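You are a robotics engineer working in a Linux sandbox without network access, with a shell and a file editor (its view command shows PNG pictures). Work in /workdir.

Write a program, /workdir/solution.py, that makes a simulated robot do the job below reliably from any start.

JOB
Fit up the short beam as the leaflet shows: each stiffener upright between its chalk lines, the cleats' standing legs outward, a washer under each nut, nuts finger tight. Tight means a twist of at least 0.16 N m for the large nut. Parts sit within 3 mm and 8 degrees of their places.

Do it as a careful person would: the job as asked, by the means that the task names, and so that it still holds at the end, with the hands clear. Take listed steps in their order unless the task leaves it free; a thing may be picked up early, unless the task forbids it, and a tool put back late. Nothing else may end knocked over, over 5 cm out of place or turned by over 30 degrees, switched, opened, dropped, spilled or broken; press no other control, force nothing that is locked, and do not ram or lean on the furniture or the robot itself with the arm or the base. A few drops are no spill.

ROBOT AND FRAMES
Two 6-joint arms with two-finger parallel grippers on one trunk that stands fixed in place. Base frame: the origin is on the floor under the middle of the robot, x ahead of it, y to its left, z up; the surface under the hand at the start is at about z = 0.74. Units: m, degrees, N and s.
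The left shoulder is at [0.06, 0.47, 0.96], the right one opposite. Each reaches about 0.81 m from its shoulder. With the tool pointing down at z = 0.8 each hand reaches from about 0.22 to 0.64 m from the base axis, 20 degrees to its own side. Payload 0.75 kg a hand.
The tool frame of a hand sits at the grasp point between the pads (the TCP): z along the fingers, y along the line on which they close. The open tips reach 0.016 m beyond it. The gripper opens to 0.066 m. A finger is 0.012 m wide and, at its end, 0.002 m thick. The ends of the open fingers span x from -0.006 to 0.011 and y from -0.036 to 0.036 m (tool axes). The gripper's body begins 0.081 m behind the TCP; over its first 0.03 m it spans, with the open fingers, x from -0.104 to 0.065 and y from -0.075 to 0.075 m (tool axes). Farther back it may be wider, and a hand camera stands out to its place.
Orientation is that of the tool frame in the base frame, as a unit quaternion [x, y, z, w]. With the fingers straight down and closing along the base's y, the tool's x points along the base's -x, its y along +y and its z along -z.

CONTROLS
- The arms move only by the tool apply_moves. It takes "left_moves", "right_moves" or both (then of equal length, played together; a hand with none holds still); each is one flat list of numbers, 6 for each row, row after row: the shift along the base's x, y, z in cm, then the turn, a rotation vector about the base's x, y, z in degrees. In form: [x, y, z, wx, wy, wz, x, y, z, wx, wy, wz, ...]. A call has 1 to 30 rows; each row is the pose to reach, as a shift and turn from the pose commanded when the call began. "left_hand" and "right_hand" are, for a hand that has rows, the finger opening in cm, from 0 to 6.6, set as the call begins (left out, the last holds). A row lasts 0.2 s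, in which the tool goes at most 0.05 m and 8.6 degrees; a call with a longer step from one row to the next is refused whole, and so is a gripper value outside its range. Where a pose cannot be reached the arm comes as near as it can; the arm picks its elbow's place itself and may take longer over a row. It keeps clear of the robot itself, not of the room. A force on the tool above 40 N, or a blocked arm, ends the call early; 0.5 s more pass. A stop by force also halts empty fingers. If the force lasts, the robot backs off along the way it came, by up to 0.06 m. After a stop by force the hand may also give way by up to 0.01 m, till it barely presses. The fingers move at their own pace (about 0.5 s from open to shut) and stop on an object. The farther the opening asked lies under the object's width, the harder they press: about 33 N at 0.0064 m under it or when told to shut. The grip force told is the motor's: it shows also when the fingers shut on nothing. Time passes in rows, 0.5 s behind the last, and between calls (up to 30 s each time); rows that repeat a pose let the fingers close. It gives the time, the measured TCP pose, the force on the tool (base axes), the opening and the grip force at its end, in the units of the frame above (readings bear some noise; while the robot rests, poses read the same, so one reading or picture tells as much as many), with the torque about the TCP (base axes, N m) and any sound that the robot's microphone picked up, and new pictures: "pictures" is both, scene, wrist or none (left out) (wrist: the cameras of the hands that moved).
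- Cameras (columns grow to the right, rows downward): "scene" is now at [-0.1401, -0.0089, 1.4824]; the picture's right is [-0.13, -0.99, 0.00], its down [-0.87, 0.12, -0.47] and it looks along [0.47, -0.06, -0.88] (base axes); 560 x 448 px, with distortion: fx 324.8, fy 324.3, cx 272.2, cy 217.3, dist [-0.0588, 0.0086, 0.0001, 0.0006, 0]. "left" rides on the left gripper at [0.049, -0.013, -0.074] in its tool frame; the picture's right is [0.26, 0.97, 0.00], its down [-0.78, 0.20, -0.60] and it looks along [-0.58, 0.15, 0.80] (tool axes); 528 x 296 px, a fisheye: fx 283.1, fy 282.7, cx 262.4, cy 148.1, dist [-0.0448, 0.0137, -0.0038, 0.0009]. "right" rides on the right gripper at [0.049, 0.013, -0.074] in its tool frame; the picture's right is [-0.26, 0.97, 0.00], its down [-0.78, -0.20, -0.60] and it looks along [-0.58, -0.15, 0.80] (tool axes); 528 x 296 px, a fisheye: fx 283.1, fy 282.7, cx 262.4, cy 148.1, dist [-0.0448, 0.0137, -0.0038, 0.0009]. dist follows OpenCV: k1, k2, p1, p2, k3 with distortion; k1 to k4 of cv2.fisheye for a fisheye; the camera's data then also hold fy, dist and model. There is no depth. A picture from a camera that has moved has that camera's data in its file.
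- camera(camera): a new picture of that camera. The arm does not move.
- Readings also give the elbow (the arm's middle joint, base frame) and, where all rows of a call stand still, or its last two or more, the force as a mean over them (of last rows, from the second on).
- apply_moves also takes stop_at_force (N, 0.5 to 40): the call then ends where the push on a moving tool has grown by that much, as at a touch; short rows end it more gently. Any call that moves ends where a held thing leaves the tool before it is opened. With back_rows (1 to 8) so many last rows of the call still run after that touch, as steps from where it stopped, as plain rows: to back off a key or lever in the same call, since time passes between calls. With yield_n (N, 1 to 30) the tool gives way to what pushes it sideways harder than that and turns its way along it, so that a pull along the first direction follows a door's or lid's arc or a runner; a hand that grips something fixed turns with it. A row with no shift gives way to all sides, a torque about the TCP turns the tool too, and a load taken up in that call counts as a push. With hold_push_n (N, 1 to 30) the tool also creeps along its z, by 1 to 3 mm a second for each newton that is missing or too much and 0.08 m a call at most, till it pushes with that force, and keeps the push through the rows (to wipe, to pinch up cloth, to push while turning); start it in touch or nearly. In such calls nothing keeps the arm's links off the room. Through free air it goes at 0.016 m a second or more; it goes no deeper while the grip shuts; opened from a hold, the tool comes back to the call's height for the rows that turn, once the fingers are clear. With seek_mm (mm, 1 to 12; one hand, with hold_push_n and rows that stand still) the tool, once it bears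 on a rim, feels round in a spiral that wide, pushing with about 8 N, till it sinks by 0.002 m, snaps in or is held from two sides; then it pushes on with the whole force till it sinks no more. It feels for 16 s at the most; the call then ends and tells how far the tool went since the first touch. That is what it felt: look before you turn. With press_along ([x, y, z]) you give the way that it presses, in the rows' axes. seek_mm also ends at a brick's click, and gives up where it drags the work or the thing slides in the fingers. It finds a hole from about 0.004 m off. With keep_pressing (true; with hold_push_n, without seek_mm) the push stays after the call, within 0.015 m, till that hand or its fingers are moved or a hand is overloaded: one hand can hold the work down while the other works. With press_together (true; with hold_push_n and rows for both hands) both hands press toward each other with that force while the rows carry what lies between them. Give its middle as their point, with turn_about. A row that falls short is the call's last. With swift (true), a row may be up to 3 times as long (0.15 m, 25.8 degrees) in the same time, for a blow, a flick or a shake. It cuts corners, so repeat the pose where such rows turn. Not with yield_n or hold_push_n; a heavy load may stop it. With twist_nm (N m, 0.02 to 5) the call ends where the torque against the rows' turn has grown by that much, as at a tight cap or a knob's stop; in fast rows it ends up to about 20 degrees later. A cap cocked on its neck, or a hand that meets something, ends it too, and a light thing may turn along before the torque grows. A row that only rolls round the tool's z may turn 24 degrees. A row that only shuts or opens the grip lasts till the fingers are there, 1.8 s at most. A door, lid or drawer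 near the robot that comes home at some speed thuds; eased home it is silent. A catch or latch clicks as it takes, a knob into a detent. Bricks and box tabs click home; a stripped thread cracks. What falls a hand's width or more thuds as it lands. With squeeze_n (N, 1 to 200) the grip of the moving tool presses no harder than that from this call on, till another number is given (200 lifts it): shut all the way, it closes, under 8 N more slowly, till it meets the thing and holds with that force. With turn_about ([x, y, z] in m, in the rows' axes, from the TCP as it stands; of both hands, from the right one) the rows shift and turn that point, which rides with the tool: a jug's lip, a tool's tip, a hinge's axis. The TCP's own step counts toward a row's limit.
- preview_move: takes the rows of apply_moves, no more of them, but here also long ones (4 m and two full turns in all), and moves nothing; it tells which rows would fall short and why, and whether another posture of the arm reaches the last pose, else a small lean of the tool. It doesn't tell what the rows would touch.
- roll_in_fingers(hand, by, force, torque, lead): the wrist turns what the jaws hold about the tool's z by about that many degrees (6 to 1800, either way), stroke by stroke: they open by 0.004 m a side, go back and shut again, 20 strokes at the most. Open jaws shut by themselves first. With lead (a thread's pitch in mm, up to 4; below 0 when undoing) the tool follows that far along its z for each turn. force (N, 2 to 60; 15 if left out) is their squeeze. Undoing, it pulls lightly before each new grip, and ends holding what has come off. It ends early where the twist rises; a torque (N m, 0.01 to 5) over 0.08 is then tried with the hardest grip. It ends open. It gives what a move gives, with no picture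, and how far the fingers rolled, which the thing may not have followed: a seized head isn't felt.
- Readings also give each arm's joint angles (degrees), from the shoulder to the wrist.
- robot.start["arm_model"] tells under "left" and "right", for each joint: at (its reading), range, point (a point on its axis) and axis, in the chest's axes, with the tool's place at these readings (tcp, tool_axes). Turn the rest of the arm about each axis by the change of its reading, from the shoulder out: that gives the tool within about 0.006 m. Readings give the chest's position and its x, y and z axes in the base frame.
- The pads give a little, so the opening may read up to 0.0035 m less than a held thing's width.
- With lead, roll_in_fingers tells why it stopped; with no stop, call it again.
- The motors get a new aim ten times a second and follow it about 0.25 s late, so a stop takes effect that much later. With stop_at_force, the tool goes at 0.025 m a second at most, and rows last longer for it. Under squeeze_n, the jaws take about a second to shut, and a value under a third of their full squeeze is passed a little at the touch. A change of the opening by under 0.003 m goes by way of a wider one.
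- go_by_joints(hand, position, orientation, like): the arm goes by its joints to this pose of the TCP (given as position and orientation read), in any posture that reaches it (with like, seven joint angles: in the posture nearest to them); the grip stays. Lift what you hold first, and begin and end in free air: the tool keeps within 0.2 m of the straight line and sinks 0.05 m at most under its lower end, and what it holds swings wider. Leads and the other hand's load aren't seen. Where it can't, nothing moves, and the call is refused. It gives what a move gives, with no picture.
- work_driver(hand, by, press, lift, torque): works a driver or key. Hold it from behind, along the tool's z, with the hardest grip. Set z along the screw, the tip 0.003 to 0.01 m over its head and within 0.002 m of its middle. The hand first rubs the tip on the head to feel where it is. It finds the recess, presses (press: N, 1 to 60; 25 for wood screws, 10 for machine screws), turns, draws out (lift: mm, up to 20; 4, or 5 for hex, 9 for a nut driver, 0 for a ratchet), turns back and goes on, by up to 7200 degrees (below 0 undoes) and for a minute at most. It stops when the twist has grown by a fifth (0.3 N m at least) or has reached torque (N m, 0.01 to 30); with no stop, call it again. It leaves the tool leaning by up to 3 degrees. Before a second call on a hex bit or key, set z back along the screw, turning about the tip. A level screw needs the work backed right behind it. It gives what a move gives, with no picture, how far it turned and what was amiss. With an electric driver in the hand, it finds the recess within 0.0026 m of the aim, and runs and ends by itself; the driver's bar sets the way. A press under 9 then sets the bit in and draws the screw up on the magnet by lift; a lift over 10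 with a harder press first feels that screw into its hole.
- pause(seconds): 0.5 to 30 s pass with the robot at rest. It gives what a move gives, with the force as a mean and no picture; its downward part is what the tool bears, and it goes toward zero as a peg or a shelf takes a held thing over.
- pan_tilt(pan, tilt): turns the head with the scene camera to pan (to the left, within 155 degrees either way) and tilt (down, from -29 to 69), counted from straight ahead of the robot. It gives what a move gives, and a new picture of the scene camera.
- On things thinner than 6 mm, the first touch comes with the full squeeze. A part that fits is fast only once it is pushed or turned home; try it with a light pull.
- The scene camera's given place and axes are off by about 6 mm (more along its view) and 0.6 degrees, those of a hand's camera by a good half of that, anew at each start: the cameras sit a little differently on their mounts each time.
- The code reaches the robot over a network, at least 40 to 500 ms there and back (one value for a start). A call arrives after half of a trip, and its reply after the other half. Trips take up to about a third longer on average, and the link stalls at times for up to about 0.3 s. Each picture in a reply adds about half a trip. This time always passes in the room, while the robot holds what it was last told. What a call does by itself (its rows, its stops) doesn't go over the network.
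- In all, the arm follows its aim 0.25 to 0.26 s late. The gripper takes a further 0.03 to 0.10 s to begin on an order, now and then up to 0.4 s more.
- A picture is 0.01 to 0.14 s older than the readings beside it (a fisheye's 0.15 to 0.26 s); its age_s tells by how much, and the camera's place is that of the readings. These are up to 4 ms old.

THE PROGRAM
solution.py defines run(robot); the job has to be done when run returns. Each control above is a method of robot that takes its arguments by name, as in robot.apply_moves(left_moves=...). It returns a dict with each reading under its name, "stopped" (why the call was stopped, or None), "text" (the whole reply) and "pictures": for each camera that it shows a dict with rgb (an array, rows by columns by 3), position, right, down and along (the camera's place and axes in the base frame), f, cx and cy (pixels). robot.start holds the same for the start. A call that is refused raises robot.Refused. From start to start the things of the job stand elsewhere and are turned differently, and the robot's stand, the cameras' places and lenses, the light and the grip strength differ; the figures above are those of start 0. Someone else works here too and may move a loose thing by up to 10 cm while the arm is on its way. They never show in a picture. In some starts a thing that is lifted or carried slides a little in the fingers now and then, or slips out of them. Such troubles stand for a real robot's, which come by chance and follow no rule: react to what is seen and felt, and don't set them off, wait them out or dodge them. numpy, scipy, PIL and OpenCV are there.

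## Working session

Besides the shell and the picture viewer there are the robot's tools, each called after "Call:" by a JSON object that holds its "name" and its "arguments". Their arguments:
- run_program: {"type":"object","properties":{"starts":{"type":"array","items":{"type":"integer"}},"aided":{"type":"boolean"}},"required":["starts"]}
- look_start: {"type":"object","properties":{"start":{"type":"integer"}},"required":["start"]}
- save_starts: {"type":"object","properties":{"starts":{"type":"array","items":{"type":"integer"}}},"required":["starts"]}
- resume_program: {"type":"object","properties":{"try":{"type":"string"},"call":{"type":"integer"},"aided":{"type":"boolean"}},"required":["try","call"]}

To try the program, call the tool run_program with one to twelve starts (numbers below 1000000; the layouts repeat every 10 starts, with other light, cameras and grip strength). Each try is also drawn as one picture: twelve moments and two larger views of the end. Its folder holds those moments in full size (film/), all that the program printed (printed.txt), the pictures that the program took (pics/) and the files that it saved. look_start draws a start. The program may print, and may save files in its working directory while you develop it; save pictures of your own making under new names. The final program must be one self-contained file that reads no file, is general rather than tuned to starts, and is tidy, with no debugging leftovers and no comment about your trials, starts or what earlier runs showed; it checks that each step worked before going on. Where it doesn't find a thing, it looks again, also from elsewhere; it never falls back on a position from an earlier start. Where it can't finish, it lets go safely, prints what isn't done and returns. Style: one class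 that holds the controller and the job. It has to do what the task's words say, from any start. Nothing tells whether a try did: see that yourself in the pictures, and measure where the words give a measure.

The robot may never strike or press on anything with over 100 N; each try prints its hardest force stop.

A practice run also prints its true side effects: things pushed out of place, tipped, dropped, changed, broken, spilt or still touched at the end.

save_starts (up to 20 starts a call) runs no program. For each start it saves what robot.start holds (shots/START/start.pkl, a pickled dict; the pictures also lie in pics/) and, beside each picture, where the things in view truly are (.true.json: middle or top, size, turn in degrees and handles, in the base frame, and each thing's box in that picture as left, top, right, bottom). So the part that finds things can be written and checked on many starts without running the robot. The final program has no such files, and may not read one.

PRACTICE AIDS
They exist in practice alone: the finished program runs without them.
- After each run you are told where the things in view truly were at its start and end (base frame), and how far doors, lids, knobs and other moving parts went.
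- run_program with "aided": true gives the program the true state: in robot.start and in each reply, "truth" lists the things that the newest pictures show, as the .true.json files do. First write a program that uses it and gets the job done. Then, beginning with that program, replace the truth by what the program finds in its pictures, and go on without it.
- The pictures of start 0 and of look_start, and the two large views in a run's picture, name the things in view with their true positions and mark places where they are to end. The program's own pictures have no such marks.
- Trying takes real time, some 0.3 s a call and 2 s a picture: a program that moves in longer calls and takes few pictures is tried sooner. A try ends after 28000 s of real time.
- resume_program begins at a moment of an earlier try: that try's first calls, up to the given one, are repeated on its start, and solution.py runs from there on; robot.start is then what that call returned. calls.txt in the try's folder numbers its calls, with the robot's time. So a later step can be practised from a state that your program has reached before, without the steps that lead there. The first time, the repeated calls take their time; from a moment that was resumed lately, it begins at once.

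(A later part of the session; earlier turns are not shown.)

```bash
cd /workdir && cat src/c_vision.py
```

```text
# ---------------------------------------------------------------- pictures and edge fitting

def picture(data):
    u, _, v = np.linalg.svd(np.array([data["right"], data["down"], data["along"]], float).T)
    rgb = np.asarray(data["rgb"], np.float32)
    return SimpleNamespace(told=frame(data["position"], u @ v), pose=frame(data["position"], u @ v),
                           focal=np.array([data["f"], data.get("fy", data["f"])]),
                           centre=np.array([data["cx"], data["cy"]]), lens=np.array(data["dist"], float),
                           fisheye=data["model"] == "fisheye", rgb=cv2.GaussianBlur(rgb, (0, 0), 0.6),
                           free=np.ones(rgb.shape[:2], np.uint8))


def copied(pic):
    return SimpleNamespace(**{**vars(pic), "free": pic.free.copy()})


def project(pic, points):
    """Pixels of points that are given in the camera's frame."""
    x, y, z = np.moveaxis(np.atleast_2d(points), -1, 0)
    k = pic.lens
    if pic.fisheye:
        radius = np.hypot(x, y) + 1e-12
        angle = np.arctan2(radius, z)
        square = np.minimum(angle ** 2, 2.5)
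        scale = angle * (1 + square * (k[0] + square * (k[1] + square * (k[2] + square * k[3])))) / radius
        return np.stack([x * scale, y * scale], -1) * pic.focal + pic.centre
    x, y = x / np.maximum(z, 1e-3), y / np.maximum(z, 1e-3)
    square = np.minimum(x * x + y * y, 3)
    scale = 1 + square * (k[0] + square * (k[1] + square * k[4]))
    return np.stack([x * scale + 2 * k[2] * x * y + k[3] * (square + 2 * x * x),
                     y * scale + 2 * k[3] * x * y + k[2] * (square + 2 * y * y)], -1) * pic.focal + pic.centre


def pixels_of(pic, points):
    return project(pic, carry(inverse(pic.pose), points))


def points_at(pic, pixels, height):
    """Where the rays through these pixels meet a level plane."""
    matrix = np.array([[pic.focal[0], 0, pic.centre[0]], [0, pic.focal[1], pic.centre[1]], [0, 0, 1]])
    undistort = cv2.fisheye.undistortPoints if pic.fisheye else cv2.undistortPoints
    flat = undistort(np.atleast_2d(pixels).astype(float)[:, None], matrix, pic.lens)[:, 0]
    rays = np.c_[flat, np.ones(len(flat))] @ pic.pose[:3, :3].T
    return pic.pose[:3, 3] + rays * ((height - pic.pose[2, 3]) / np.minimum(rays[:, 2], -1e-3))[:, None]


def sample(image, pixels):
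    pixels = pixels.astype(np.float32)
    return cv2.remap(image, pixels[..., 0], pixels[..., 1], cv2.INTER_LINEAR, borderMode=cv2.BORDER_REPLICATE)


def in_view(pic, pixels, border=2):
    size = np.array(pic.free.shape[::-1])
    inside = ((pixels > border) & (pixels < size - 1 - border)).all(-1)
    index = np.where(inside[..., None], pixels + 0.5, 0).astype(int)
    return inside & (pic.free[index[..., 1], index[..., 0]] > 0)


def cover(pic, points, margin=2):
    """Marks the outline of a convex body, given in the camera's frame, as not to be looked at."""
    points = points[points[:, 2] > 0.002]
    if len(points) > 2:
        outline = cv2.convexHull(np.rint(project(pic, points)).astype(np.int32))
        cv2.fillConvexPoly(pic.free, outline, 0)
        cv2.polylines(pic.free, [outline], True, 0, 2 * margin + 1)


def cover_solids(pic, solids, margin=2):
    for body in solids:
        cover(pic, carry(inverse(pic.pose), wire(body, 0.02)), margin)


def hidden(solids, eye, points, shrink):
    result = np.zeros(len(points), bool)
    for planes in (body.planes for body in solids):
        slope = (points - eye) @ planes[:, :3].T
        cross = -(planes[:, :3] @ eye + planes[:, 3] + shrink) / np.where(np.abs(slope) < 1e-12, 1e-12, slope)
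        result |= np.where(slope < 0, cross, 0).max(1) < np.minimum(np.where(slope >= 0, cross, 1).min(1), 1)
    return result


def facing_edges(thing, eye):
    """The edge samples that the thing itself does not hide from an eye in its frame."""
    tables = [thing.edges]
    for foot, top, radius in thing.posts:
        axis = (top - foot) / np.linalg.norm(top - foot)
        out = eye - foot - axis * ((eye - foot) @ axis)
        share = radius / np.linalg.norm(out)
        if share < 0.7:
            for side in (-1, 1):
                offset = share * (out * share + side * np.cross(axis, out) * np.sqrt(1 - share ** 2))
                tables.append(line(foot + offset, top + offset))
    edges = np.vstack(tables)
    return edges[~hidden(thing.solids, eye, edges[:, :3], 0.0003)]


def seen_edges(pic, thing, pose, blockers):
    edges = facing_edges(thing, (inverse(pose) @ pic.pose)[:3, 3])
    points = carry(pose, edges[:, :3])
    ahead = (points - pic.pose[:3, 3]) @ pic.pose[:3, 2] > 0.01
    return edges[ahead & in_view(pic, pixels_of(pic, points)) & ~hidden(blockers, pic.pose[:3, 3], points, 0.0002)]


def linearise(pic, pose, edges):
    """Pixels, normals and weights of edge samples, and how a twist of the thing moves them across."""
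    view = inverse(pic.pose) @ pose
    points = carry(view, edges[:, :3])
    pixels = project(pic, points)
    slope = np.stack([(project(pic, points + 1e-5 * view[:3, i]) - pixels) / 1e-5 for i in range(3)], 2)
    along = np.einsum("nij,nj->ni", slope, edges[:, 3:6])
    length = np.linalg.norm(along, axis=1) + 1e-9
    normals = np.c_[-along[:, 1], along[:, 0]] / length[:, None]
    across = np.einsum("ni,nij->nj", normals, slope)
    return pixels, normals, edges[:, 7] * np.minimum(length / 5, 1), np.c_[across, np.cross(edges[:, :3], across)]


def edge_peaks(pic, pixels, normals, bright, reach):
    """For each pixel step across each sample: the exact offset of an edge there, and how sure it is."""
    track = pixels[:, None] + np.arange(-reach - 3, reach + 4.0)[None, :, None] * normals[:, None]
    aside = 1.2 * np.c_[normals[:, 1], -normals[:, 0]][:, None]
    colour = sum(sample(pic.rgb, track + k * aside) for k in (-1, 0, 1)) / 3
    step = np.sqrt((((colour[:, 3:-1] - colour[:, 1:-3]) / 2) ** 2).mean(2))
    light = colour[..., 1:].mean(2)
    ridge = np.maximum(2 * light[:, 2:-2] - light[:, :-4] - light[:, 4:], 0) / 4
    strength = np.where(bright[:, None] > 0, ridge, step)
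    before, here, after = strength[:, :-2], strength[:, 1:-1], strength[:, 2:]
    known = in_view(pic, track[:, 3:-3], 0)
    peak = (here > before) & (here >= after) & (here > 1.5) & known
    offset = np.arange(-reach, reach + 1) + peak * 0.5 * (before - after) / np.minimum(before - 2 * here + after, -1e-6)
    return offset, peak * np.minimum(here / 10, 1) ** 0.7, known


def refine(pic, thing, guess, spread, blockers=(), start=None, reaches=(6, 3, 3)):
    """Fits a thing's pose to the picture. The columns of spread are its likely twists from the guess."""
    state = np.zeros(spread.shape[1]) if start is None else start
    for reach in reaches:
        pose = guess @ twist(spread @ state)
        edges = seen_edges(pic, thing, pose, blockers)
        if len(edges) < 6:
            return None
        pixels, normals, weight, slope = linearise(pic, pose, edges)
        offset, sure, _ = edge_peaks(pic, pixels, normals, edges[:, 6], reach)
        effect, step, each = slope @ spread, np.zeros_like(state), np.arange(len(edges))
        for scale in np.geomspace(max(reach / 2, 1), max(reach / 6, 0.6), 5):
            match = sure / (1 + ((offset - (effect @ step)[:, None]) / scale) ** 2) ** 2
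            best = each, match.argmax(1)
            trust = weight * match[best] / max(scale, 0.7) ** 2
            step = np.linalg.solve((effect.T * trust) @ effect + np.eye(len(state)),
                                   effect.T @ (trust * offset[best]) - state)
        state = state + step
    miss = offset[best] - effect @ step
    score = weight @ (sure[best] * np.exp(-0.5 * (miss / 0.8) ** 2))
    return SimpleNamespace(pose=guess @ twist(spread @ state), state=state, info=(slope.T * trust) @ slope,
                           size=weight.sum(), value=score - 0.5 * state @ state, quality=score / weight.sum(),
                           share=weight @ ((np.abs(miss) < 1.2) & (sure[best] > 0)) / weight.sum())


def search(pic, thing, guess, spread, blockers=(), tries=4):
    """Like refine, but first samples the whole spread for the best starting poses."""
    edges = seen_edges(pic, thing, guess, blockers)
    if len(edges) < 6:
        return None
    pixels, normals, weight, slope = linearise(pic, guess, edges)
    effect = slope @ spread
    _, gains, ways = np.linalg.svd(effect * np.sqrt(weight / weight.sum())[:, None], full_matrices=False)
    reach = int(np.clip(3 * np.linalg.norm(effect, axis=1).max(), 4, 70))
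    _, sure, known = edge_peaks(pic, pixels, normals, edges[:, 6], reach)
    reward = np.where(known, 3.2 * cv2.GaussianBlur(sure.astype(np.float32), (9, 1), 1.3), 0.15)

    def ranked(states):
        index = np.clip(np.rint(states @ effect.T + reach), 0, 2 * reach).astype(int)
        return states[np.argsort(0.5 * (states ** 2).sum(1) - reward[np.arange(len(edges)), index] @ weight)]

    random = np.random.default_rng(0)
    states = np.r_[np.zeros((1, len(gains))), random.normal(size=(3000, len(gains))) * 1.2 * (gains > 1)] @ ways
    for jitter in (2, 1, 0.5):
        kept = ranked(states)[:60]
        noise = random.normal(size=(25 * len(kept), len(gains))) * np.minimum(jitter / (gains + 1e-9), 0.5)
        states = np.r_[kept, np.repeat(kept, 25, 0) + noise @ ways]
    states, fits = ranked(states), []
    while len(states) and len(fits) < tries:
        fits.append(refine(pic, thing, guess, spread, blockers, states[0], (5, 3, 3)))
        states = states[((states - states[0]) @ effect.T) ** 2 @ weight > 6 * weight.sum()]
    return max(filter(None, fits), key=lambda fit: fit.value, default=None)


def spread_of(shift, turn):
    """A spread from standard deviations of shift (m) and turn (degrees), each one number or three."""
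    return np.diag(np.r_[np.broadcast_to(shift, 3), np.broadcast_to(turn, 3) * DEG])


def edge_field(pic):
    """The edges' directions as doubled angles, so that blurring keeps them; nothing where the picture is covered."""
    gx, gy = (cv2.Sobel(pic.rgb, cv2.CV_32F, *way, scale=1 / 8) for way in ((1, 0), (0, 1)))
    xx, yy, xy = (gx * gx).mean(2), (gy * gy).mean(2), (gx * gy).mean(2)
    return np.dstack([xx - yy, 2 * xy]) * (pic.free / (xx + yy + 9))[..., None]


def doubled(normals, weight):
    """What the edge field at these samples is multiplied with for their mean match."""
    return (np.c_[normals[:, 0] ** 2 - normals[:, 1] ** 2, 2 * normals.prod(1)] * weight[:, None]).ravel() / weight.sum()


def hunt(pic, field, thing, centre, yaws, half):
    """Tries a thing all over a level square round a pose, at each further yaw. Gives (match, pose), best first."""
    distance = np.linalg.norm(centre[:3, 3] - pic.pose[:3, 3])
    step = max(np.ptp(thing.edges[:, :2]) / 50, 1.3 * distance / pic.focal[0], half / 14)
    blur = 0.55 * step * pic.focal[0] / distance
    field = cv2.GaussianBlur(field, (0, 0), blur) * np.hypot(blur, 1)
    shifts = np.array(list(product(np.arange(-(half // step), half // step + 1) * step, repeat=2)), np.float32)
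    results = []
    for yaw in yaws:
        pose = frame(centre[:3, 3], rot_z(yaw) @ centre[:3, :3])
        edges = facing_edges(thing, (inverse(pose) @ pic.pose)[:3, 3])
        edges = edges[::len(edges) // 90 + 1]
        pixels, normals, weight, _ = linearise(pic, pose, edges)
        points = carry(pose, edges[:, :3])
        slope = np.array([(pixels_of(pic, points + 0.001 * way) - pixels).ravel() / 0.001 for way in np.eye(3)[:2]])
        track = (shifts @ slope.astype(np.float32)).reshape(len(shifts), -1, 2) + pixels.astype(np.float32)
        seen = cv2.remap(field, track, None, cv2.INTER_LINEAR).reshape(len(shifts), -1)
        match = seen @ doubled(normals, weight)
        results.append((match.max(), shifted(pose, np.r_[shifts[match.argmax()], 0])))
    return sorted(results, key=lambda result: -result[0])


def yaws_of(kind, within=180):
    """The turns to try for a thing, close enough that one of them fits its outline."""
    span = min(PERIOD[kind], 2 * within)
    count = int(np.ceil(span / (10 if kind in ("cleat", "washer", "nut") else 5)))
    return (np.arange(count) - count // 2) * span / count * DEG


def polish(pic, thing, pose, blockers=(), height=0.0006):
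    """Refines a resting thing's pose from what hunt found."""
    spread = np.kron(np.eye(2), pose[:3, :3].T) @ spread_of((0.002, 0.002, height), (0.2, 0.2, 3))
    return search(pic, thing, pose, spread, blockers, tries=2)


def tones(pic, beam):
    """The picture's colours as multiples of the bench's colour."""
    pixels = np.argwhere(pic.free[::4, ::4])[:, ::-1] * 4
    points = points_at(pic, pixels, beam[2, 3] - BEARER)
    near = (np.linalg.norm(points - beam[:3, 3], axis=1) < 0.5) & (np.abs(points[:, 0] - beam[0, 3]) < 0.22)
    colours = pic.rgb[pixels[near, 1], pixels[near, 0]] if near.sum() > 50 else pic.rgb.reshape(-1, 3)
    return pic.rgb / np.maximum(np.median(colours, 0), 1)


def find_bench(pic, beam):
    """The room over the bench as a solid: it spans the large plain patches of the bench's colour."""
    tone = tones(pic, beam)
    plain = (np.abs(tone - 1).max(2) < 0.35) & (np.ptp(tone, axis=2) < 0.15) & (pic.free > 0)
    plain &= np.linalg.norm(edge_field(pic), axis=2) < 0.45
    _, labels, stats, centres = cv2.connectedComponentsWithStats(cv2.erode(plain.astype(np.uint8), np.ones((3, 3))), 4)
    height = beam[2, 3] - BEARER
    areas = stats[:, 4] * (np.abs(points_at(pic, centres, height) - beam[:3, 3]) < (0.3, 0.5, 1)).all(1)
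    large = np.isin(labels, 1 + np.flatnonzero(areas[1:] > 0.3 * areas[1:].max()))
    points = points_at(pic, np.argwhere(cv2.dilate(large.astype(np.uint8), np.ones((5, 5))))[:, ::-1], height)
    return hull(np.r_[points, points + 0.2 * UP])


def keep_to(pic, area):
    """Marks all but the floor of a solid as not to be looked at."""
    points = points_at(pic, np.argwhere(pic.free >= 0)[:, ::-1], area.low[2]) + 0.01 * UP
    pic.free &= (depth_in(area, points) > 0).reshape(pic.free.shape)


def find_fixture(pic, kind, beam, cell=0.003):
    """The fit of the pale strip on the bench that is most like the rack, or like a full holder; or None."""
    floor = beam[2, 3] - BEARER
    grid = np.dstack(np.broadcast_arrays(np.arange(0.15, 0.9, cell)[:, None], np.arange(-0.7, 0.7, cell), floor))
    pixels = pixels_of(pic, grid + 0.004 * UP)
    light = sample(tones(pic, beam).mean(2), pixels)
    ratio = light / np.maximum(cv2.morphologyEx(light, cv2.MORPH_OPEN, np.ones((21, 21))), 0.9)
    pale = np.clip((ratio - 1.15) / 0.3, 0, 1) * in_view(pic, pixels)
    size, offsets, found = SHAPES[kind].edges[:, :2].max(0), cell * (np.indices((87, 87)).T - 43)[..., ::-1], []
    for yaw in np.arange(-90, 90, 3) * DEG:
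        beyond = (np.abs(offsets @ rot_z(yaw)[:2, :2]) - size).max(2)
        inside, round_it = beyond < 0, (beyond > 0.003) & (beyond < 0.012)
        match = cv2.filter2D(pale, -1, inside / inside.sum() - round_it / round_it.sum())
        found.append((match.max(), level(grid.reshape(-1, 3)[match.argmax()], yaw)))
    match, pose = max(found, key=lambda result: result[0])
    fit = search(pic, SHAPES[kind], pose, spread_of((0.003, 0.004, 0.0005), (0.1, 0.1, 1.5)))
    return fit if fit and fit.share > 0.55 and (match > 0.55 if kind == "rack" else 0.13 < match < 0.62) else None


def scan(pic, kind, beam, area):
    """Fits of a part that stands on the bench within an area (a solid), best first. A nut must be dark."""
    thing, dark = SHAPES[kind], tones(pic, beam).mean(2) < (0.62 if kind == "nut" else np.inf)
    field = edge_field(pic) * cv2.dilate(dark.astype(np.uint8) * pic.free, np.ones((9, 9)))[..., None]
    size, tall = np.ptp(thing.edges[:, :2]), thing.edges[:, 2].max()
    pixels = np.argwhere(np.linalg.norm(field, axis=2) > 0.5)[:, ::-1]
    points = points_at(pic, pixels, beam[2, 3] - BEARER + tall / 2) if len(pixels) else np.zeros((0, 3))
    points = points[depth_in(area, points) > 0]
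    half, found = np.clip(size / 3, 0.012, 0.035), []
    cells, counts = np.unique(np.rint(points[:, :2] / (1.5 * half)), axis=0, return_counts=True)
    for cell, count in sorted(zip(cells.tolist(), counts), key=lambda item: -item[1])[:80]:
        centre = np.r_[np.array(cell) * 1.5 * half, beam[2, 3] - BEARER]
        if count > 0.4 * half * pic.focal[0] / np.linalg.norm(centre - pic.pose[:3, 3]):
            found += hunt(pic, field, thing, level(centre), yaws_of(kind), half)[:3]
    starts = []
    for _, pose in sorted(found, key=lambda result: -result[0]):
        if len(starts) < 24 and sum(apart(pose, other) < size / 3 for other in starts) < 3:
            starts.append(pose)
    fits = (polish(pic, thing, pose) for pose in starts)
    return sorted(filter(None, fits), key=lambda fit: -fit.value)


def darkness(pic, beam, pose):
    """The brightness of a nut's top against the bench's."""
    top = pixels_of(pic, carry(pose, ring((0, 0, NUT_TALL), 0.01)[:, :3]))
    return np.median(sample(tones(pic, beam).mean(2), top[None]))


def contrast(pic, pose):
    """The brightness of a nut against what lies round it."""
    corners = pixels_of(pic, carry(pose, SHAPES["nut"].solids[0].corners))
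    middle, light, masks = corners.mean(0), pic.rgb.mean(2), []
    for scale in (0.9, 1.2, 1.7):
        outline = cv2.convexHull(np.rint(middle + scale * (corners - middle)).astype(np.int32))
        masks.append(cv2.fillConvexPoly(np.zeros_like(pic.free), outline, 1) * pic.free > 0)
    inner, outer = light[masks[0]], light[masks[2] & ~masks[1]]
    return np.median(inner) / max(np.percentile(outer, 70), 1) if min(len(inner), len(outer)) > 4 else np.inf


def cells_of(points):
    """The cells of a ground map under these points."""
    return np.clip(np.rint((points[..., :2] + (0, 0.8)) / 0.002), 0, (499, 799)).astype(np.int32)


def ground_map(solids, floor):
    """The heights on which a falling part comes to rest, all over the workplace."""
    heights = np.full((500, 800), floor, np.float32)
    for body in sorted(solids, key=lambda body: body.high[2]):
        cv2.fillConvexPoly(heights, cv2.convexHull(cells_of(body.corners)[:, ::-1].copy()), float(body.high[2]))
    return heights


def lifts_to_ground(ground, kind, pose, shifts):
    """For each level shift of a part, how far it must rise to rest on the ground. Its rim may overlap a little."""
    points = carry(pose, filling(kind))
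    points[:, :2] += 0.12 * (points.mean(0) - points)[:, :2]
    cells = (cells_of(points) @ (800, 1))[None] + (np.rint(shifts / 0.002).astype(int) @ (800, 1))[:, None]
    return (ground.take(cells, mode="clip") - points[:, 2].astype(np.float32)).max(1)


def grounded(ground, kind, pose):
    return shifted(pose, lifts_to_ground(ground, kind, pose, np.zeros((1, 2)))[0] * UP)


def mask_edges(pic, thing, pose, blockers):
    """Marks the edges of a known thing as not to be looked at."""
    edges = seen_edges(pic, thing, pose, blockers)
    ends = [np.rint(pixels_of(pic, carry(pose, edges[:, :3] + k * edges[:, 3:6]))) for k in (-0.5, 0.5)]
    cv2.polylines(pic.free, np.stack(ends, 1).astype(np.int32), False, 0, 3 if pic.fisheye else 2)


def is_propped(ground, kind, pose):
    """Whether a part can rest askew like this: on more than an even floor, with its weight between its supports."""
    points = carry(grounded(ground, kind, pose), filling(kind))
    nearby = cv2.dilate(ground, np.ones((5, 5)))[tuple(cells_of(points).T)]
    touching = points[:, 2] < nearby + 0.004
    supports = cv2.convexHull(points[touching, :2].astype(np.float32))
    return np.ptp(nearby[touching]) > 0.002 and cv2.pointPolygonTest(supports, points[:, :2].mean(0), True) > -0.003


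def attitudes(kind, leaning):
    """The ways in which a fallen part may be turned, lying evenly or else leaning."""
    leans = [(a, b) for a, b in product((0, 17, -17, 34, -34), repeat=2) if 0 < abs(a) + abs(b) < 40]
    for index, rest in enumerate(RESTS[kind]):
        span = 180 if kind == "nut" and index else PERIOD[kind]
        for (a, b), yaw in product(leans if leaning else [(0, 0)], np.arange(0, span, 15 - 5 * (kind == "stiffener"))):
            yield rot_z(yaw * DEG) @ rot_x(a * DEG) @ rot_y(b * DEG) @ rest


def hunt_fallen(pic, field, kind, ground, centre, half, leaning):
    """Like hunt, for a part that has fallen on the ground about a point, in any attitude."""
    thing, middle, distance = SHAPES[kind], filling(kind).mean(0), np.linalg.norm(centre - pic.pose[:3, 3])
    step = max(1.3 * distance / pic.focal[0], half / 11)
    blur = 0.55 * step * pic.focal[0] / distance
    field = cv2.GaussianBlur(field, (0, 0), blur) * np.hypot(blur, 1)
    shifts, results = np.array(list(product(np.arange(-(half // step), half // step + 1) * step, repeat=2))), []
    for axes in attitudes(kind, leaning):
        pose = frame(centre - axes @ middle, axes)
        moves = np.c_[shifts, lifts_to_ground(ground, kind, pose, shifts)]
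        moves = moves[moves[:, 2] > moves[:, 2].min() + 0.001] if leaning else moves
        if len(moves):
            edges = facing_edges(thing, (inverse(pose) @ pic.pose)[:3, 3])
            edges = edges[::len(edges) // 60 + 1]
            _, normals, weight, _ = linearise(pic, pose, edges)
            track = pixels_of(pic, carry(pose, edges[:, :3]) + moves[:, None]).astype(np.float32)
            seen = cv2.remap(field, track, None, cv2.INTER_LINEAR).reshape(len(moves), -1)
            match = seen @ doubled(normals, weight)
            results.append((match.max(), shifted(pose, moves[match.argmax()])))
    return results


def polish_fallen(pic, kind, pose, ground, blockers):
    """Refines a fallen part's pose: lying evenly in one of its rests, or askew if that can be and fits far better."""
    thing, middle = SHAPES[kind], frame(filling(kind).mean(0))
    askew, fits = search(pic, thing, pose, spread_of(0.0035, 7), blockers, tries=3), []
    for start in (pose, askew.pose) if askew else ():
        up = start[:3, :3] @ RESTS[kind][rest_of(kind, start)][2]
        if up[2] > 0.85:
            evened = moved(start @ middle, np.r_[0, 0, 0, np.cross(up, UP) / np.sinc(np.arccos(min(up[2], 1)) / np.pi)])
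            flips = [np.eye(3), rot_x(np.pi)][:1 + (kind == "stiffener" and rest_of(kind, start) > 0)]
            fits += [polish(pic, thing, grounded(ground, kind, evened @ frame(axes=flip) @ inverse(middle)), blockers)
                     for flip in flips]
    even = max(filter(None, fits), key=lambda fit: fit.value, default=None)
    if askew and (not even or askew.value > even.value + 0.08 * askew.size):
        height = (askew.pose - grounded(ground, kind, askew.pose))[2, 3]
        if abs(height) < 0.012 and is_propped(ground, kind, askew.pose):
            return askew
    return even


def rummage(pic, kind, ground, area, blockers, leaning):
    """Fits of a fallen part within an area (a solid), wherever the picture has unexplained edges; best first."""
    field, size = edge_field(pic), np.ptp(SHAPES[kind].edges[:, :2])
    pixels, floor = np.argwhere(np.linalg.norm(field, axis=2) > 0.5)[:, ::-1], ground.min()
    half, places, found = np.clip(size / 2.3, 0.014, 0.05), [], []
    for height in (floor, floor + BEARER + WEB_TOP) if len(pixels) else ():
        points = points_at(pic, pixels, height + size / 8)
        points = points[(depth_in(area, points) > 0) & (np.abs(ground[tuple(cells_of(points).T)] - height) < 0.04)]
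        for cell, count in zip(*np.unique(np.rint(points[:, :2] / (1.4 * half)), axis=0, return_counts=True)):
            centre = np.r_[cell * 1.4 * half, height + size / 8]
            places.append((count * np.linalg.norm(centre - pic.pose[:3, 3]) / (half * pic.focal[0]), centre))
    for density, centre in sorted(places, key=lambda place: -place[0])[:int(0.02 / half ** 2)]:
        if density > 0.6:
            found += hunt_fallen(pic, field, kind, ground, centre, half, leaning)
    starts = []
    for _, pose in sorted(found, key=lambda result: -result[0]):
        if len(starts) < 20 and sum(apart(pose, other) < size / 4 for other in starts) < size / 0.014:
            starts.append(pose)
    fits = (polish_fallen(pic, kind, pose, ground, blockers) for pose in starts)
    return sorted(filter(None, fits), key=lambda fit: -fit.value)


def find_leaflet(pic, beam):
    thing = SHAPES["leaflet"]
    found = hunt(pic, edge_field(pic), thing, shifted(beam, (0.23, 0, -BEARER)), yaws_of("leaflet", 30), 0.18)
    fits = [search(pic, thing, pose, spread_of((0.012, 0.012, 0.0005), (0.05, 0.05, 3))) for _, pose in found[:3]]
    return max((fit for fit in fits if fit and fit.share > 0.8), key=lambda fit: fit.value, default=None)


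def find_beam(pic):
    """The beam's fit in a scene picture: it is the largest red patch within the arms' reach."""
    red, green, blue = np.moveaxis(pic.rgb, 2, 0)
    mask = ((red > 1.4 * green) & (green > 0.85 * blue) & (red > 50)).astype(np.uint8)
    mask = cv2.morphologyEx(cv2.morphologyEx(mask, cv2.MORPH_CLOSE, np.ones((3, 3))), cv2.MORPH_OPEN, np.ones((7, 7)))
    _, _, stats, centres = cv2.connectedComponentsWithStats(mask)
    patches = [(area, point) for area, point in zip(stats[1:, 4], points_at(pic, centres, BENCH_Z + 0.06)[1:])
               if 0.25 < point[0] < 0.85 and abs(point[1]) < 0.5]
    if not patches:
        return None
    x, y, _ = max(patches, key=lambda patch: patch[0])[1]
    found = hunt(pic, edge_field(pic), SHAPES["beam"], level((x, y, BENCH_Z + BEARER)), yaws_of("beam"), 0.04)
    fits = [search(pic, SHAPES["beam"], pose, spread_of((0.008, 0.008, 0.001), (0.1, 0.1, 2))) for _, pose in found[:2]]
    return max((fit for fit in fits if fit and fit.share > 0.6), key=lambda fit: fit.value, default=None)
```

```bash
cd /workdir && cat src/d_control.py
```

```text
# ---------------------------------------------------------------- the controller and the job

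PARKED = {hand: pointing((0.25, 0.47 * side, 1.02)) for hand, side in SIDE.items()}
SAFE_HEIGHT, PRESS, LIFT_TORQUE = 0.11, 0.006, 9.9
TIGHT, WRIST_FRICTION, SHORT_STROKE, FAIR_STROKE = 0.24, 0.03, 32 * DEG, 44 * DEG
VIEWS = [(-0.12, 0.17, 0.23, -25, 10, 0.066), (-0.07, 0.2, 0.18, -80, 0, 0.045), (-0.1, 0.12, 0.15, 20, 15, 0.066),
         (-0.12, 0.1, 0.18, -30, -15, 0.03), (-0.03, 0.15, 0.135, -45, 20, 0.066)]


def cheapest(options):
    return min(options, key=lambda option: option.cost, default=None)


class BeamFitter:
    """Finds the parts, moves the arms by what the hand cameras see, and fits up the beam."""

    def __init__(self, robot):
        self.robot, self.reply = robot, robot.start
        self.arms = {hand: SimpleNamespace(
            aim=read_pose(robot.start, hand), aim_known=False, opening=0.066, part=None, grip=None, hold=None,
            load=0.0, strength=LIFT_TORQUE, trim=np.zeros((2, 6)), offsets=np.zeros(6), mount=np.eye(4),
            slack=np.zeros(6)) for hand in SIDE}
        self.beam, self.beam_guess, self.bench, self.sightings, self.things = None, None, None, [], []
        self.searched, self.inspected, self.dropped, self.refuted = False, False, None, []
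        self.faults = RuntimeError, ValueError, cv2.error, robot.Refused
        self.errors, self.doubt = np.zeros(30), np.diag(self.error_priors() ** 2)

    # ------------------------------------------------------------ calibration

    @staticmethod
    def error_priors():
        """Likely sizes of the errors: the beam's pose, then each arm's joints and camera mount."""
        arm = np.r_[np.array([1.2, 1.0, 1.0, 2.5, 2.0, 3.0]) * DEG, [0.0025] * 3, [0.25 * DEG] * 3]
        return np.r_[0.008, 0.008, 0.003, 0.05 * DEG, 0.05 * DEG, 1 * DEG, arm, arm]

    @staticmethod
    def slots(hand):
        first = 6 if hand == "left" else 18
        return slice(first, first + 6), slice(first + 6, first + 12)

    def camera_pose(self, hand, q, told, slack=0.0):
        arm = self.arms[hand]
        return forward(hand, q + arm.offsets + slack) @ inverse(forward(hand, q)) @ told @ arm.mount

    def predict(self, hand, q, told):
        """How the camera should see the beam (the fingers, if q is None), and the errors' effect on that."""
        joints, mount = self.slots(hand)
        arm, effect = self.arms[hand], np.zeros((6, 30))
        if q is None:
            view = inverse(MOUNT[hand] @ arm.mount)
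        else:
            view = inverse(self.camera_pose(hand, q, told)) @ self.beam
            effect[:, :6] = np.eye(6)
            back = np.kron(np.eye(2), self.beam[:3, :3].T)
            effect[:, joints] = -back @ jacobian(hand, q + arm.offsets, self.beam[:3, 3])
        effect[:, mount] = -adjoint(inverse(view))
        return view, effect

    def calibrate(self):
        """Least squares over all sightings for the beam's pose, the joints' offsets and the camera mounts."""
        prior, before = np.diag(self.error_priors() ** -2.0), self.beam
        for _ in range(3):
            normal, pull = prior.copy(), -prior @ self.errors
            for hand, q, told, seen, info in self.sightings:
                view, effect = self.predict(hand, q, told)
                miss = untwist(inverse(view) @ seen)
                weighted = effect.T @ info / np.sqrt(1 + miss @ info @ miss / 20)
                normal, pull = normal + weighted @ effect, pull + weighted @ miss
            self.doubt = np.linalg.inv(normal)
            self.errors = self.errors + self.doubt @ pull
            self.beam = self.beam_guess @ twist(self.errors[:6])
            for hand, arm in self.arms.items():
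                joints, mount = self.slots(hand)
                arm.offsets, arm.mount = self.errors[joints], twist(self.errors[mount])
        for thing in self.things:
            thing.pose = self.beam @ inverse(before) @ thing.pose

    def record(self, hand, q, told, seen, info, play):
        """Keeps a sighting, trusted no further than the play (a spread) that the model leaves out."""
        info = 0.4 * info
        info = info - info @ play @ np.linalg.solve(np.eye(play.shape[1]) + play.T @ info @ play, play.T @ info)
        self.sightings.append((hand, q, told, seen, info))
        self.calibrate()

    def sight_fingers(self, hand, pic):
        view, effect = self.predict(hand, None, None)
        play = spread_of((0.0002, 0.0005, 0.0003), 0.1)
        spread = np.linalg.cholesky(effect @ self.doubt @ effect.T + play @ play.T)
        bare = SimpleNamespace(**{**vars(pic), "pose": np.eye(4), "free": np.ones_like(pic.free)})
        fit = search(bare, finger_shape(round(self.arms[hand].opening, 4))[0], view, spread)
        if fit and fit.share > 0.75:
            self.record(hand, None, None, fit.pose, fit.info, play)
        return fit

    def sight_beam(self, hand, pic):
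        """Finds the camera's true pose from the beam; a hand without a load learns from it for good."""
        arm, q = self.arms[hand], self.joints(hand)
        view, effect = self.predict(hand, q, pic.told)
        bend = np.array([0.04, 0.04, 0.05, 0.1, 0.1, 0.1]) * DEG * (1 + 5 * arm.load)
        play = effect[:, self.slots(hand)[0]] * bend
        spread = np.linalg.cholesky(effect @ self.doubt @ effect.T + play @ play.T)
        fit = search(pic, SHAPES["beam"], pic.pose @ view, spread, self.solids(fixed=False), tries=6)
        if not fit or fit.size < 25 or fit.share < 0.6:
            return None
        seen = inverse(pic.pose) @ fit.pose
        if not arm.load:
            self.record(hand, q, pic.told, seen, fit.info, play)
            view = self.predict(hand, q, pic.told)[0]
        weighted = play.T @ fit.info * 0.4
        arm.slack = bend * np.linalg.solve(np.eye(6) + weighted @ play, weighted @ untwist(inverse(view) @ seen))
        pic.pose = self.camera_pose(hand, q, pic.told, arm.slack)
        return fit

    def hand_picture(self, hand):
        """The hand's newest picture with its true pose, the fingers masked out."""
        if hand not in self.reply.get("pictures", {}):
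            self.reply = {**self.reply, **self.robot.camera(camera=hand)}
        arm, pic = self.arms[hand], picture(self.reply["pictures"][hand])
        pic.pose = self.camera_pose(hand, self.joints(hand), pic.told, arm.slack)
        for body in finger_shape(round(self.reply[hand + "_grip_width"], 3))[1]:
            cover(pic, carry(inverse(MOUNT[hand] @ arm.mount), body))
        return pic

    def learn_arm(self, hand):
        """Looks at the beam and the fingers from several postures."""
        side, seen = SIDE[hand], 0
        for x, y, z, heading, tilt, opening in VIEWS:
            goal = pointing(self.beam[:3, 3] + (x, side * y, z), side * heading * DEG, tilt * DEG)
            self.move(hand, from_polar(hand, to_polar(hand, goal), 0.58), opening=opening, look=True)
            self.sight_fingers(hand, self.hand_picture(hand))
            seen += bool(self.sight_beam(hand, self.hand_picture(hand)))
        return seen >= 3

    # ------------------------------------------------------------ motion

    def joints(self, hand):
        return read_joints(self.reply, hand)

    def tool(self, hand):
        """Where the tool truly is."""
        arm = self.arms[hand]
        return forward(hand, self.joints(hand) + arm.offsets + arm.slack)

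    def motor_angles(self, hand, tool):
        arm = self.arms[hand]
        return solve_joints(hand, tool) - arm.offsets - arm.slack

    def resting_aim(self, hand, q):
        """The aim at which the arm rests at these angles; after a stop the robot sets about the same."""
        return forward(hand, q - rest_band(hand, q, self.arms[hand].load).mean(0))

    def send(self, hand, aims, opening=None, look=False, swift=False, **options):
        """Plays the aims row by row. Returns why they were stopped, or None."""
        arm, rows, last = self.arms[hand], [], self.arms[hand].aim
        pace, options = (3, {**options, "swift": True}) if swift else (1, options)
        for aim in aims:
            rows += between(last, aim, 0.048 * pace, 8.3 * DEG * pace)
            last = aim
        while rows:
            count = next((i for i, row in enumerate(rows[:30]) if np.linalg.norm(gap(arm.aim, row)[3:]) > 2.7), 30)
            part, rows = rows[:count], rows[count:]
            call = {hand + "_moves": [float(value) for row in part
                                      for value in gap(arm.aim, row) * np.repeat([100, 1 / DEG], 3)], **options}
            if opening is not None:
                call[hand + "_hand"], arm.opening, opening = round(100 * opening, 2), opening, None
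            if look and not rows:
                call["pictures"] = "wrist"
            self.reply = self.robot.apply_moves(**call)
            arm.aim = part[-1]
            stop = self.reply["stopped"] or next((key for key in self.reply if "out of reach" in key), None)
            if stop:
                arm.aim, arm.aim_known = self.resting_aim(hand, self.joints(hand)), False
                return stop
        return None

    def overloaded(self, hand, q):
        """Whether the shoulder can only hold or lower its load here, but not raise it."""
        arm = self.arms[hand]
        return arm.load > 0 and shoulder_torque(hand, q, arm.load) > arm.strength

    def track_for(self, hand, poses):
        """Motor angles from here through the poses. An overloaded shoulder stays, and the tool leans instead."""
        track = [self.joints(hand)]
        for pose in poses:
            q = self.motor_angles(hand, pose)
            if q[1] < track[-1][1] and self.overloaded(hand, track[-1]):
                q = with_shoulder_at(hand, q, track[-1][1], self.arms[hand].hold[:3, 3])
            track.append(q)
        return np.array(track)

    def follow(self, hand, poses, opening=None, wait=0, look=False, free=True, **options):
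        """Leads the tool through these true poses, each joint's aim set ahead by its sag and friction.
        In free air it learns from where the arm ends up, and a stop is a fault; otherwise the stop is returned."""
        arm, start, track = self.arms[hand], self.joints(hand), self.track_for(hand, poses)
        low, high = rest_band(hand, start, arm.load) + arm.trim
        place = np.clip((start - solve_joints(hand, arm.aim) - low) / (high - low), 0.15, 0.85)
        aims, turned = [arm.aim] * wait, start.copy()
        for previous, q in zip(track, track[1:]):
            going = np.abs(q - turned) > (0.03 if free else 0.12) * DEG
            new_place = np.where(going, q < turned, place)
            if np.abs(new_place - place)[1:3].max() > 0.4:
                low, high = rest_band(hand, previous, arm.load) + arm.trim
                aims.append(forward(hand, previous - low - new_place * (high - low)))
            place, turned = new_place, np.where(going, q, turned)
            low, high = rest_band(hand, q, arm.load) + arm.trim
            aims.append(forward(hand, q - low - place * (high - low)))
        stop = self.send(hand, aims + aims[-1:] * (free + look), opening, look, **options)
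        if stop and "blocked" in stop and (torque := shoulder_torque(hand, self.joints(hand), arm.load)) > 9:
            arm.strength = min(arm.strength, torque - 0.2)
        if free and stop:
            raise RuntimeError(f"the {hand} arm's move ended early: {stop}")
        if free:
            miss = gap(forward(hand, track[-1]), forward(hand, self.joints(hand)))[:3]
            lever = jacobian(hand, track[-1])[:3, :3]
            share = np.linalg.solve(lever.T @ lever + 0.006 * np.eye(3), lever.T @ miss)
            for joint in np.flatnonzero(np.isin(place[:3], (0, 1)) & (np.linalg.norm(miss) < 0.008)):
                arm.trim[int(place[joint]), joint] += 0.35 * share[joint]
            arm.trim += np.outer([-0.5, 0.5], np.maximum(arm.trim[0] - arm.trim[1] - 0.6 * (high - low), 0))
        return stop

    def move(self, hand, goal, stride=0.03, **options):
        return self.follow(hand, between(self.tool(hand), goal, stride), **options)

    def settle(self, hand, goal, within=0.0007, tries=4):
        """Creeps onto a pose in free air."""
        for _ in range(tries):
            miss = gap(*(forward(hand, q) for q in self.track_for(hand, [goal])))
            if np.linalg.norm(miss[:3] * (1, 1, 0.5)) < within and np.linalg.norm(miss[3:]) < 0.7 * DEG:
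                return
            self.follow(hand, [goal])

    def relax(self, hand, opening):
        """Lets the arm bear only itself and press on nothing, then opens the fingers."""
        arm = self.arms[hand]
        arm.load = 0.0
        self.send(hand, [self.resting_aim(hand, self.joints(hand))])
        self.send(hand, [arm.aim], opening)

    def jump(self, hand, goal):
        """Goes to a pose by the joints, after which the arm's aim is known exactly."""
        arm, aim = self.arms[hand], self.resting_aim(hand, self.motor_angles(hand, goal))
        self.reply = self.robot.go_by_joints(hand=hand, position=aim[:3, 3].tolist(),
                                             orientation=Rotation.from_matrix(aim[:3, :3]).as_quat().tolist(),
                                             like=list(self.reply[hand + "_joint angles"]))
        arm.aim_known = not self.reply["stopped"]
        arm.aim = aim if arm.aim_known else self.resting_aim(hand, self.joints(hand))

    def bulk(self, hand):
        """The shapes that go with the hand, and their poses in the tool frame."""
        arm = self.arms[hand]
        if arm.part:
            return [(hand_shape(hand, arm.grip.width), np.eye(4)), (SHAPES[arm.part.kind], arm.hold)]
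        return [(hand_shape(hand, round(arm.opening, 3)), np.eye(4))]

    def aloft(self, hand, tool):
        """The pose raised, if need be, till the hand and its load are above all that lies on the bench."""
        lowest = min(carry(tool @ pose, thing.points)[:, 2].min() for thing, pose in self.bulk(hand))
        return shifted(tool, max(self.beam[2, 3] + SAFE_HEIGHT - lowest, 0) * UP)

    def travel(self, hand, goal, **options):
        """Rises, swings round the shoulder clear of the leaflet, and comes down on the goal."""
        arm, start = self.arms[hand], self.tool(hand)
        first, last = (to_polar(hand, self.aloft(hand, pose)) for pose in (start, goal))
        way = last - first
        count = int(max(np.linalg.norm(way[:3] * (1, max(first[0], last[0]), 1)) / 0.035,
                        np.hypot(way[1] + way[3], way[4]) / (7.5 * DEG))) + 2
        tall = [PLATFORM] + [body for thing in self.things if thing.kind == "leaflet"
                             for body in placed(SHAPES["leaflet"], thing.pose)]
        swings = []
        for pull, lift in ((0, 0), (0.04, 0), (0, 0.04), (0.08, 0.03), (0.14, 0.06)):
            swing = [from_polar(hand, first + way * share + np.sin(np.pi * share) * np.array([-pull, 0, lift, 0, 0, 0]))
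                     for share in np.linspace(0, 1, count + 1)]
            swing = [from_polar(hand, to_polar(hand, self.aloft(hand, pose))) for pose in swing]
            room = min(clearance(thing, tool @ pose, tall) for tool in swing[1:-1] for thing, pose in self.bulk(hand))
            swings.append((room, swing))
            if room > 0.01:
                break
        swing = max(swings, key=lambda option: option[0])[1]
        poses = between(start, swing[0], 0.03)
        if not arm.aim_known:
            self.follow(hand, poses, free=False)
            self.jump(hand, self.tool(hand))
            poses = []
        self.follow(hand, poses + swing + between(swing[-1], goal, 0.03), **options)

    def hop(self, hand, goal, **options):
        """Takes a load low and straight to a goal that is near and freely reached, else travels there."""
        start, solids = self.tool(hand), self.solids()
        raised = shifted(start, 0.025 * UP)
        poses = between(raised, goal, 0.015)
        if apart(start, goal) < 0.12 and all(self.strain(hand, tool) < 1 and clearance(thing, tool @ pose, solids) > 0.006
                                             for tool in poses for thing, pose in self.bulk(hand)):
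            return self.follow(hand, between(start, raised, 0.01) + poses, **options)
        return self.travel(hand, goal, **options)

    def park(self, hand):
        if np.linalg.norm(self.tool(hand)[:3, 3] - PARKED[hand][:3, 3]) > 0.03:
            self.travel(hand, PARKED[hand])
```

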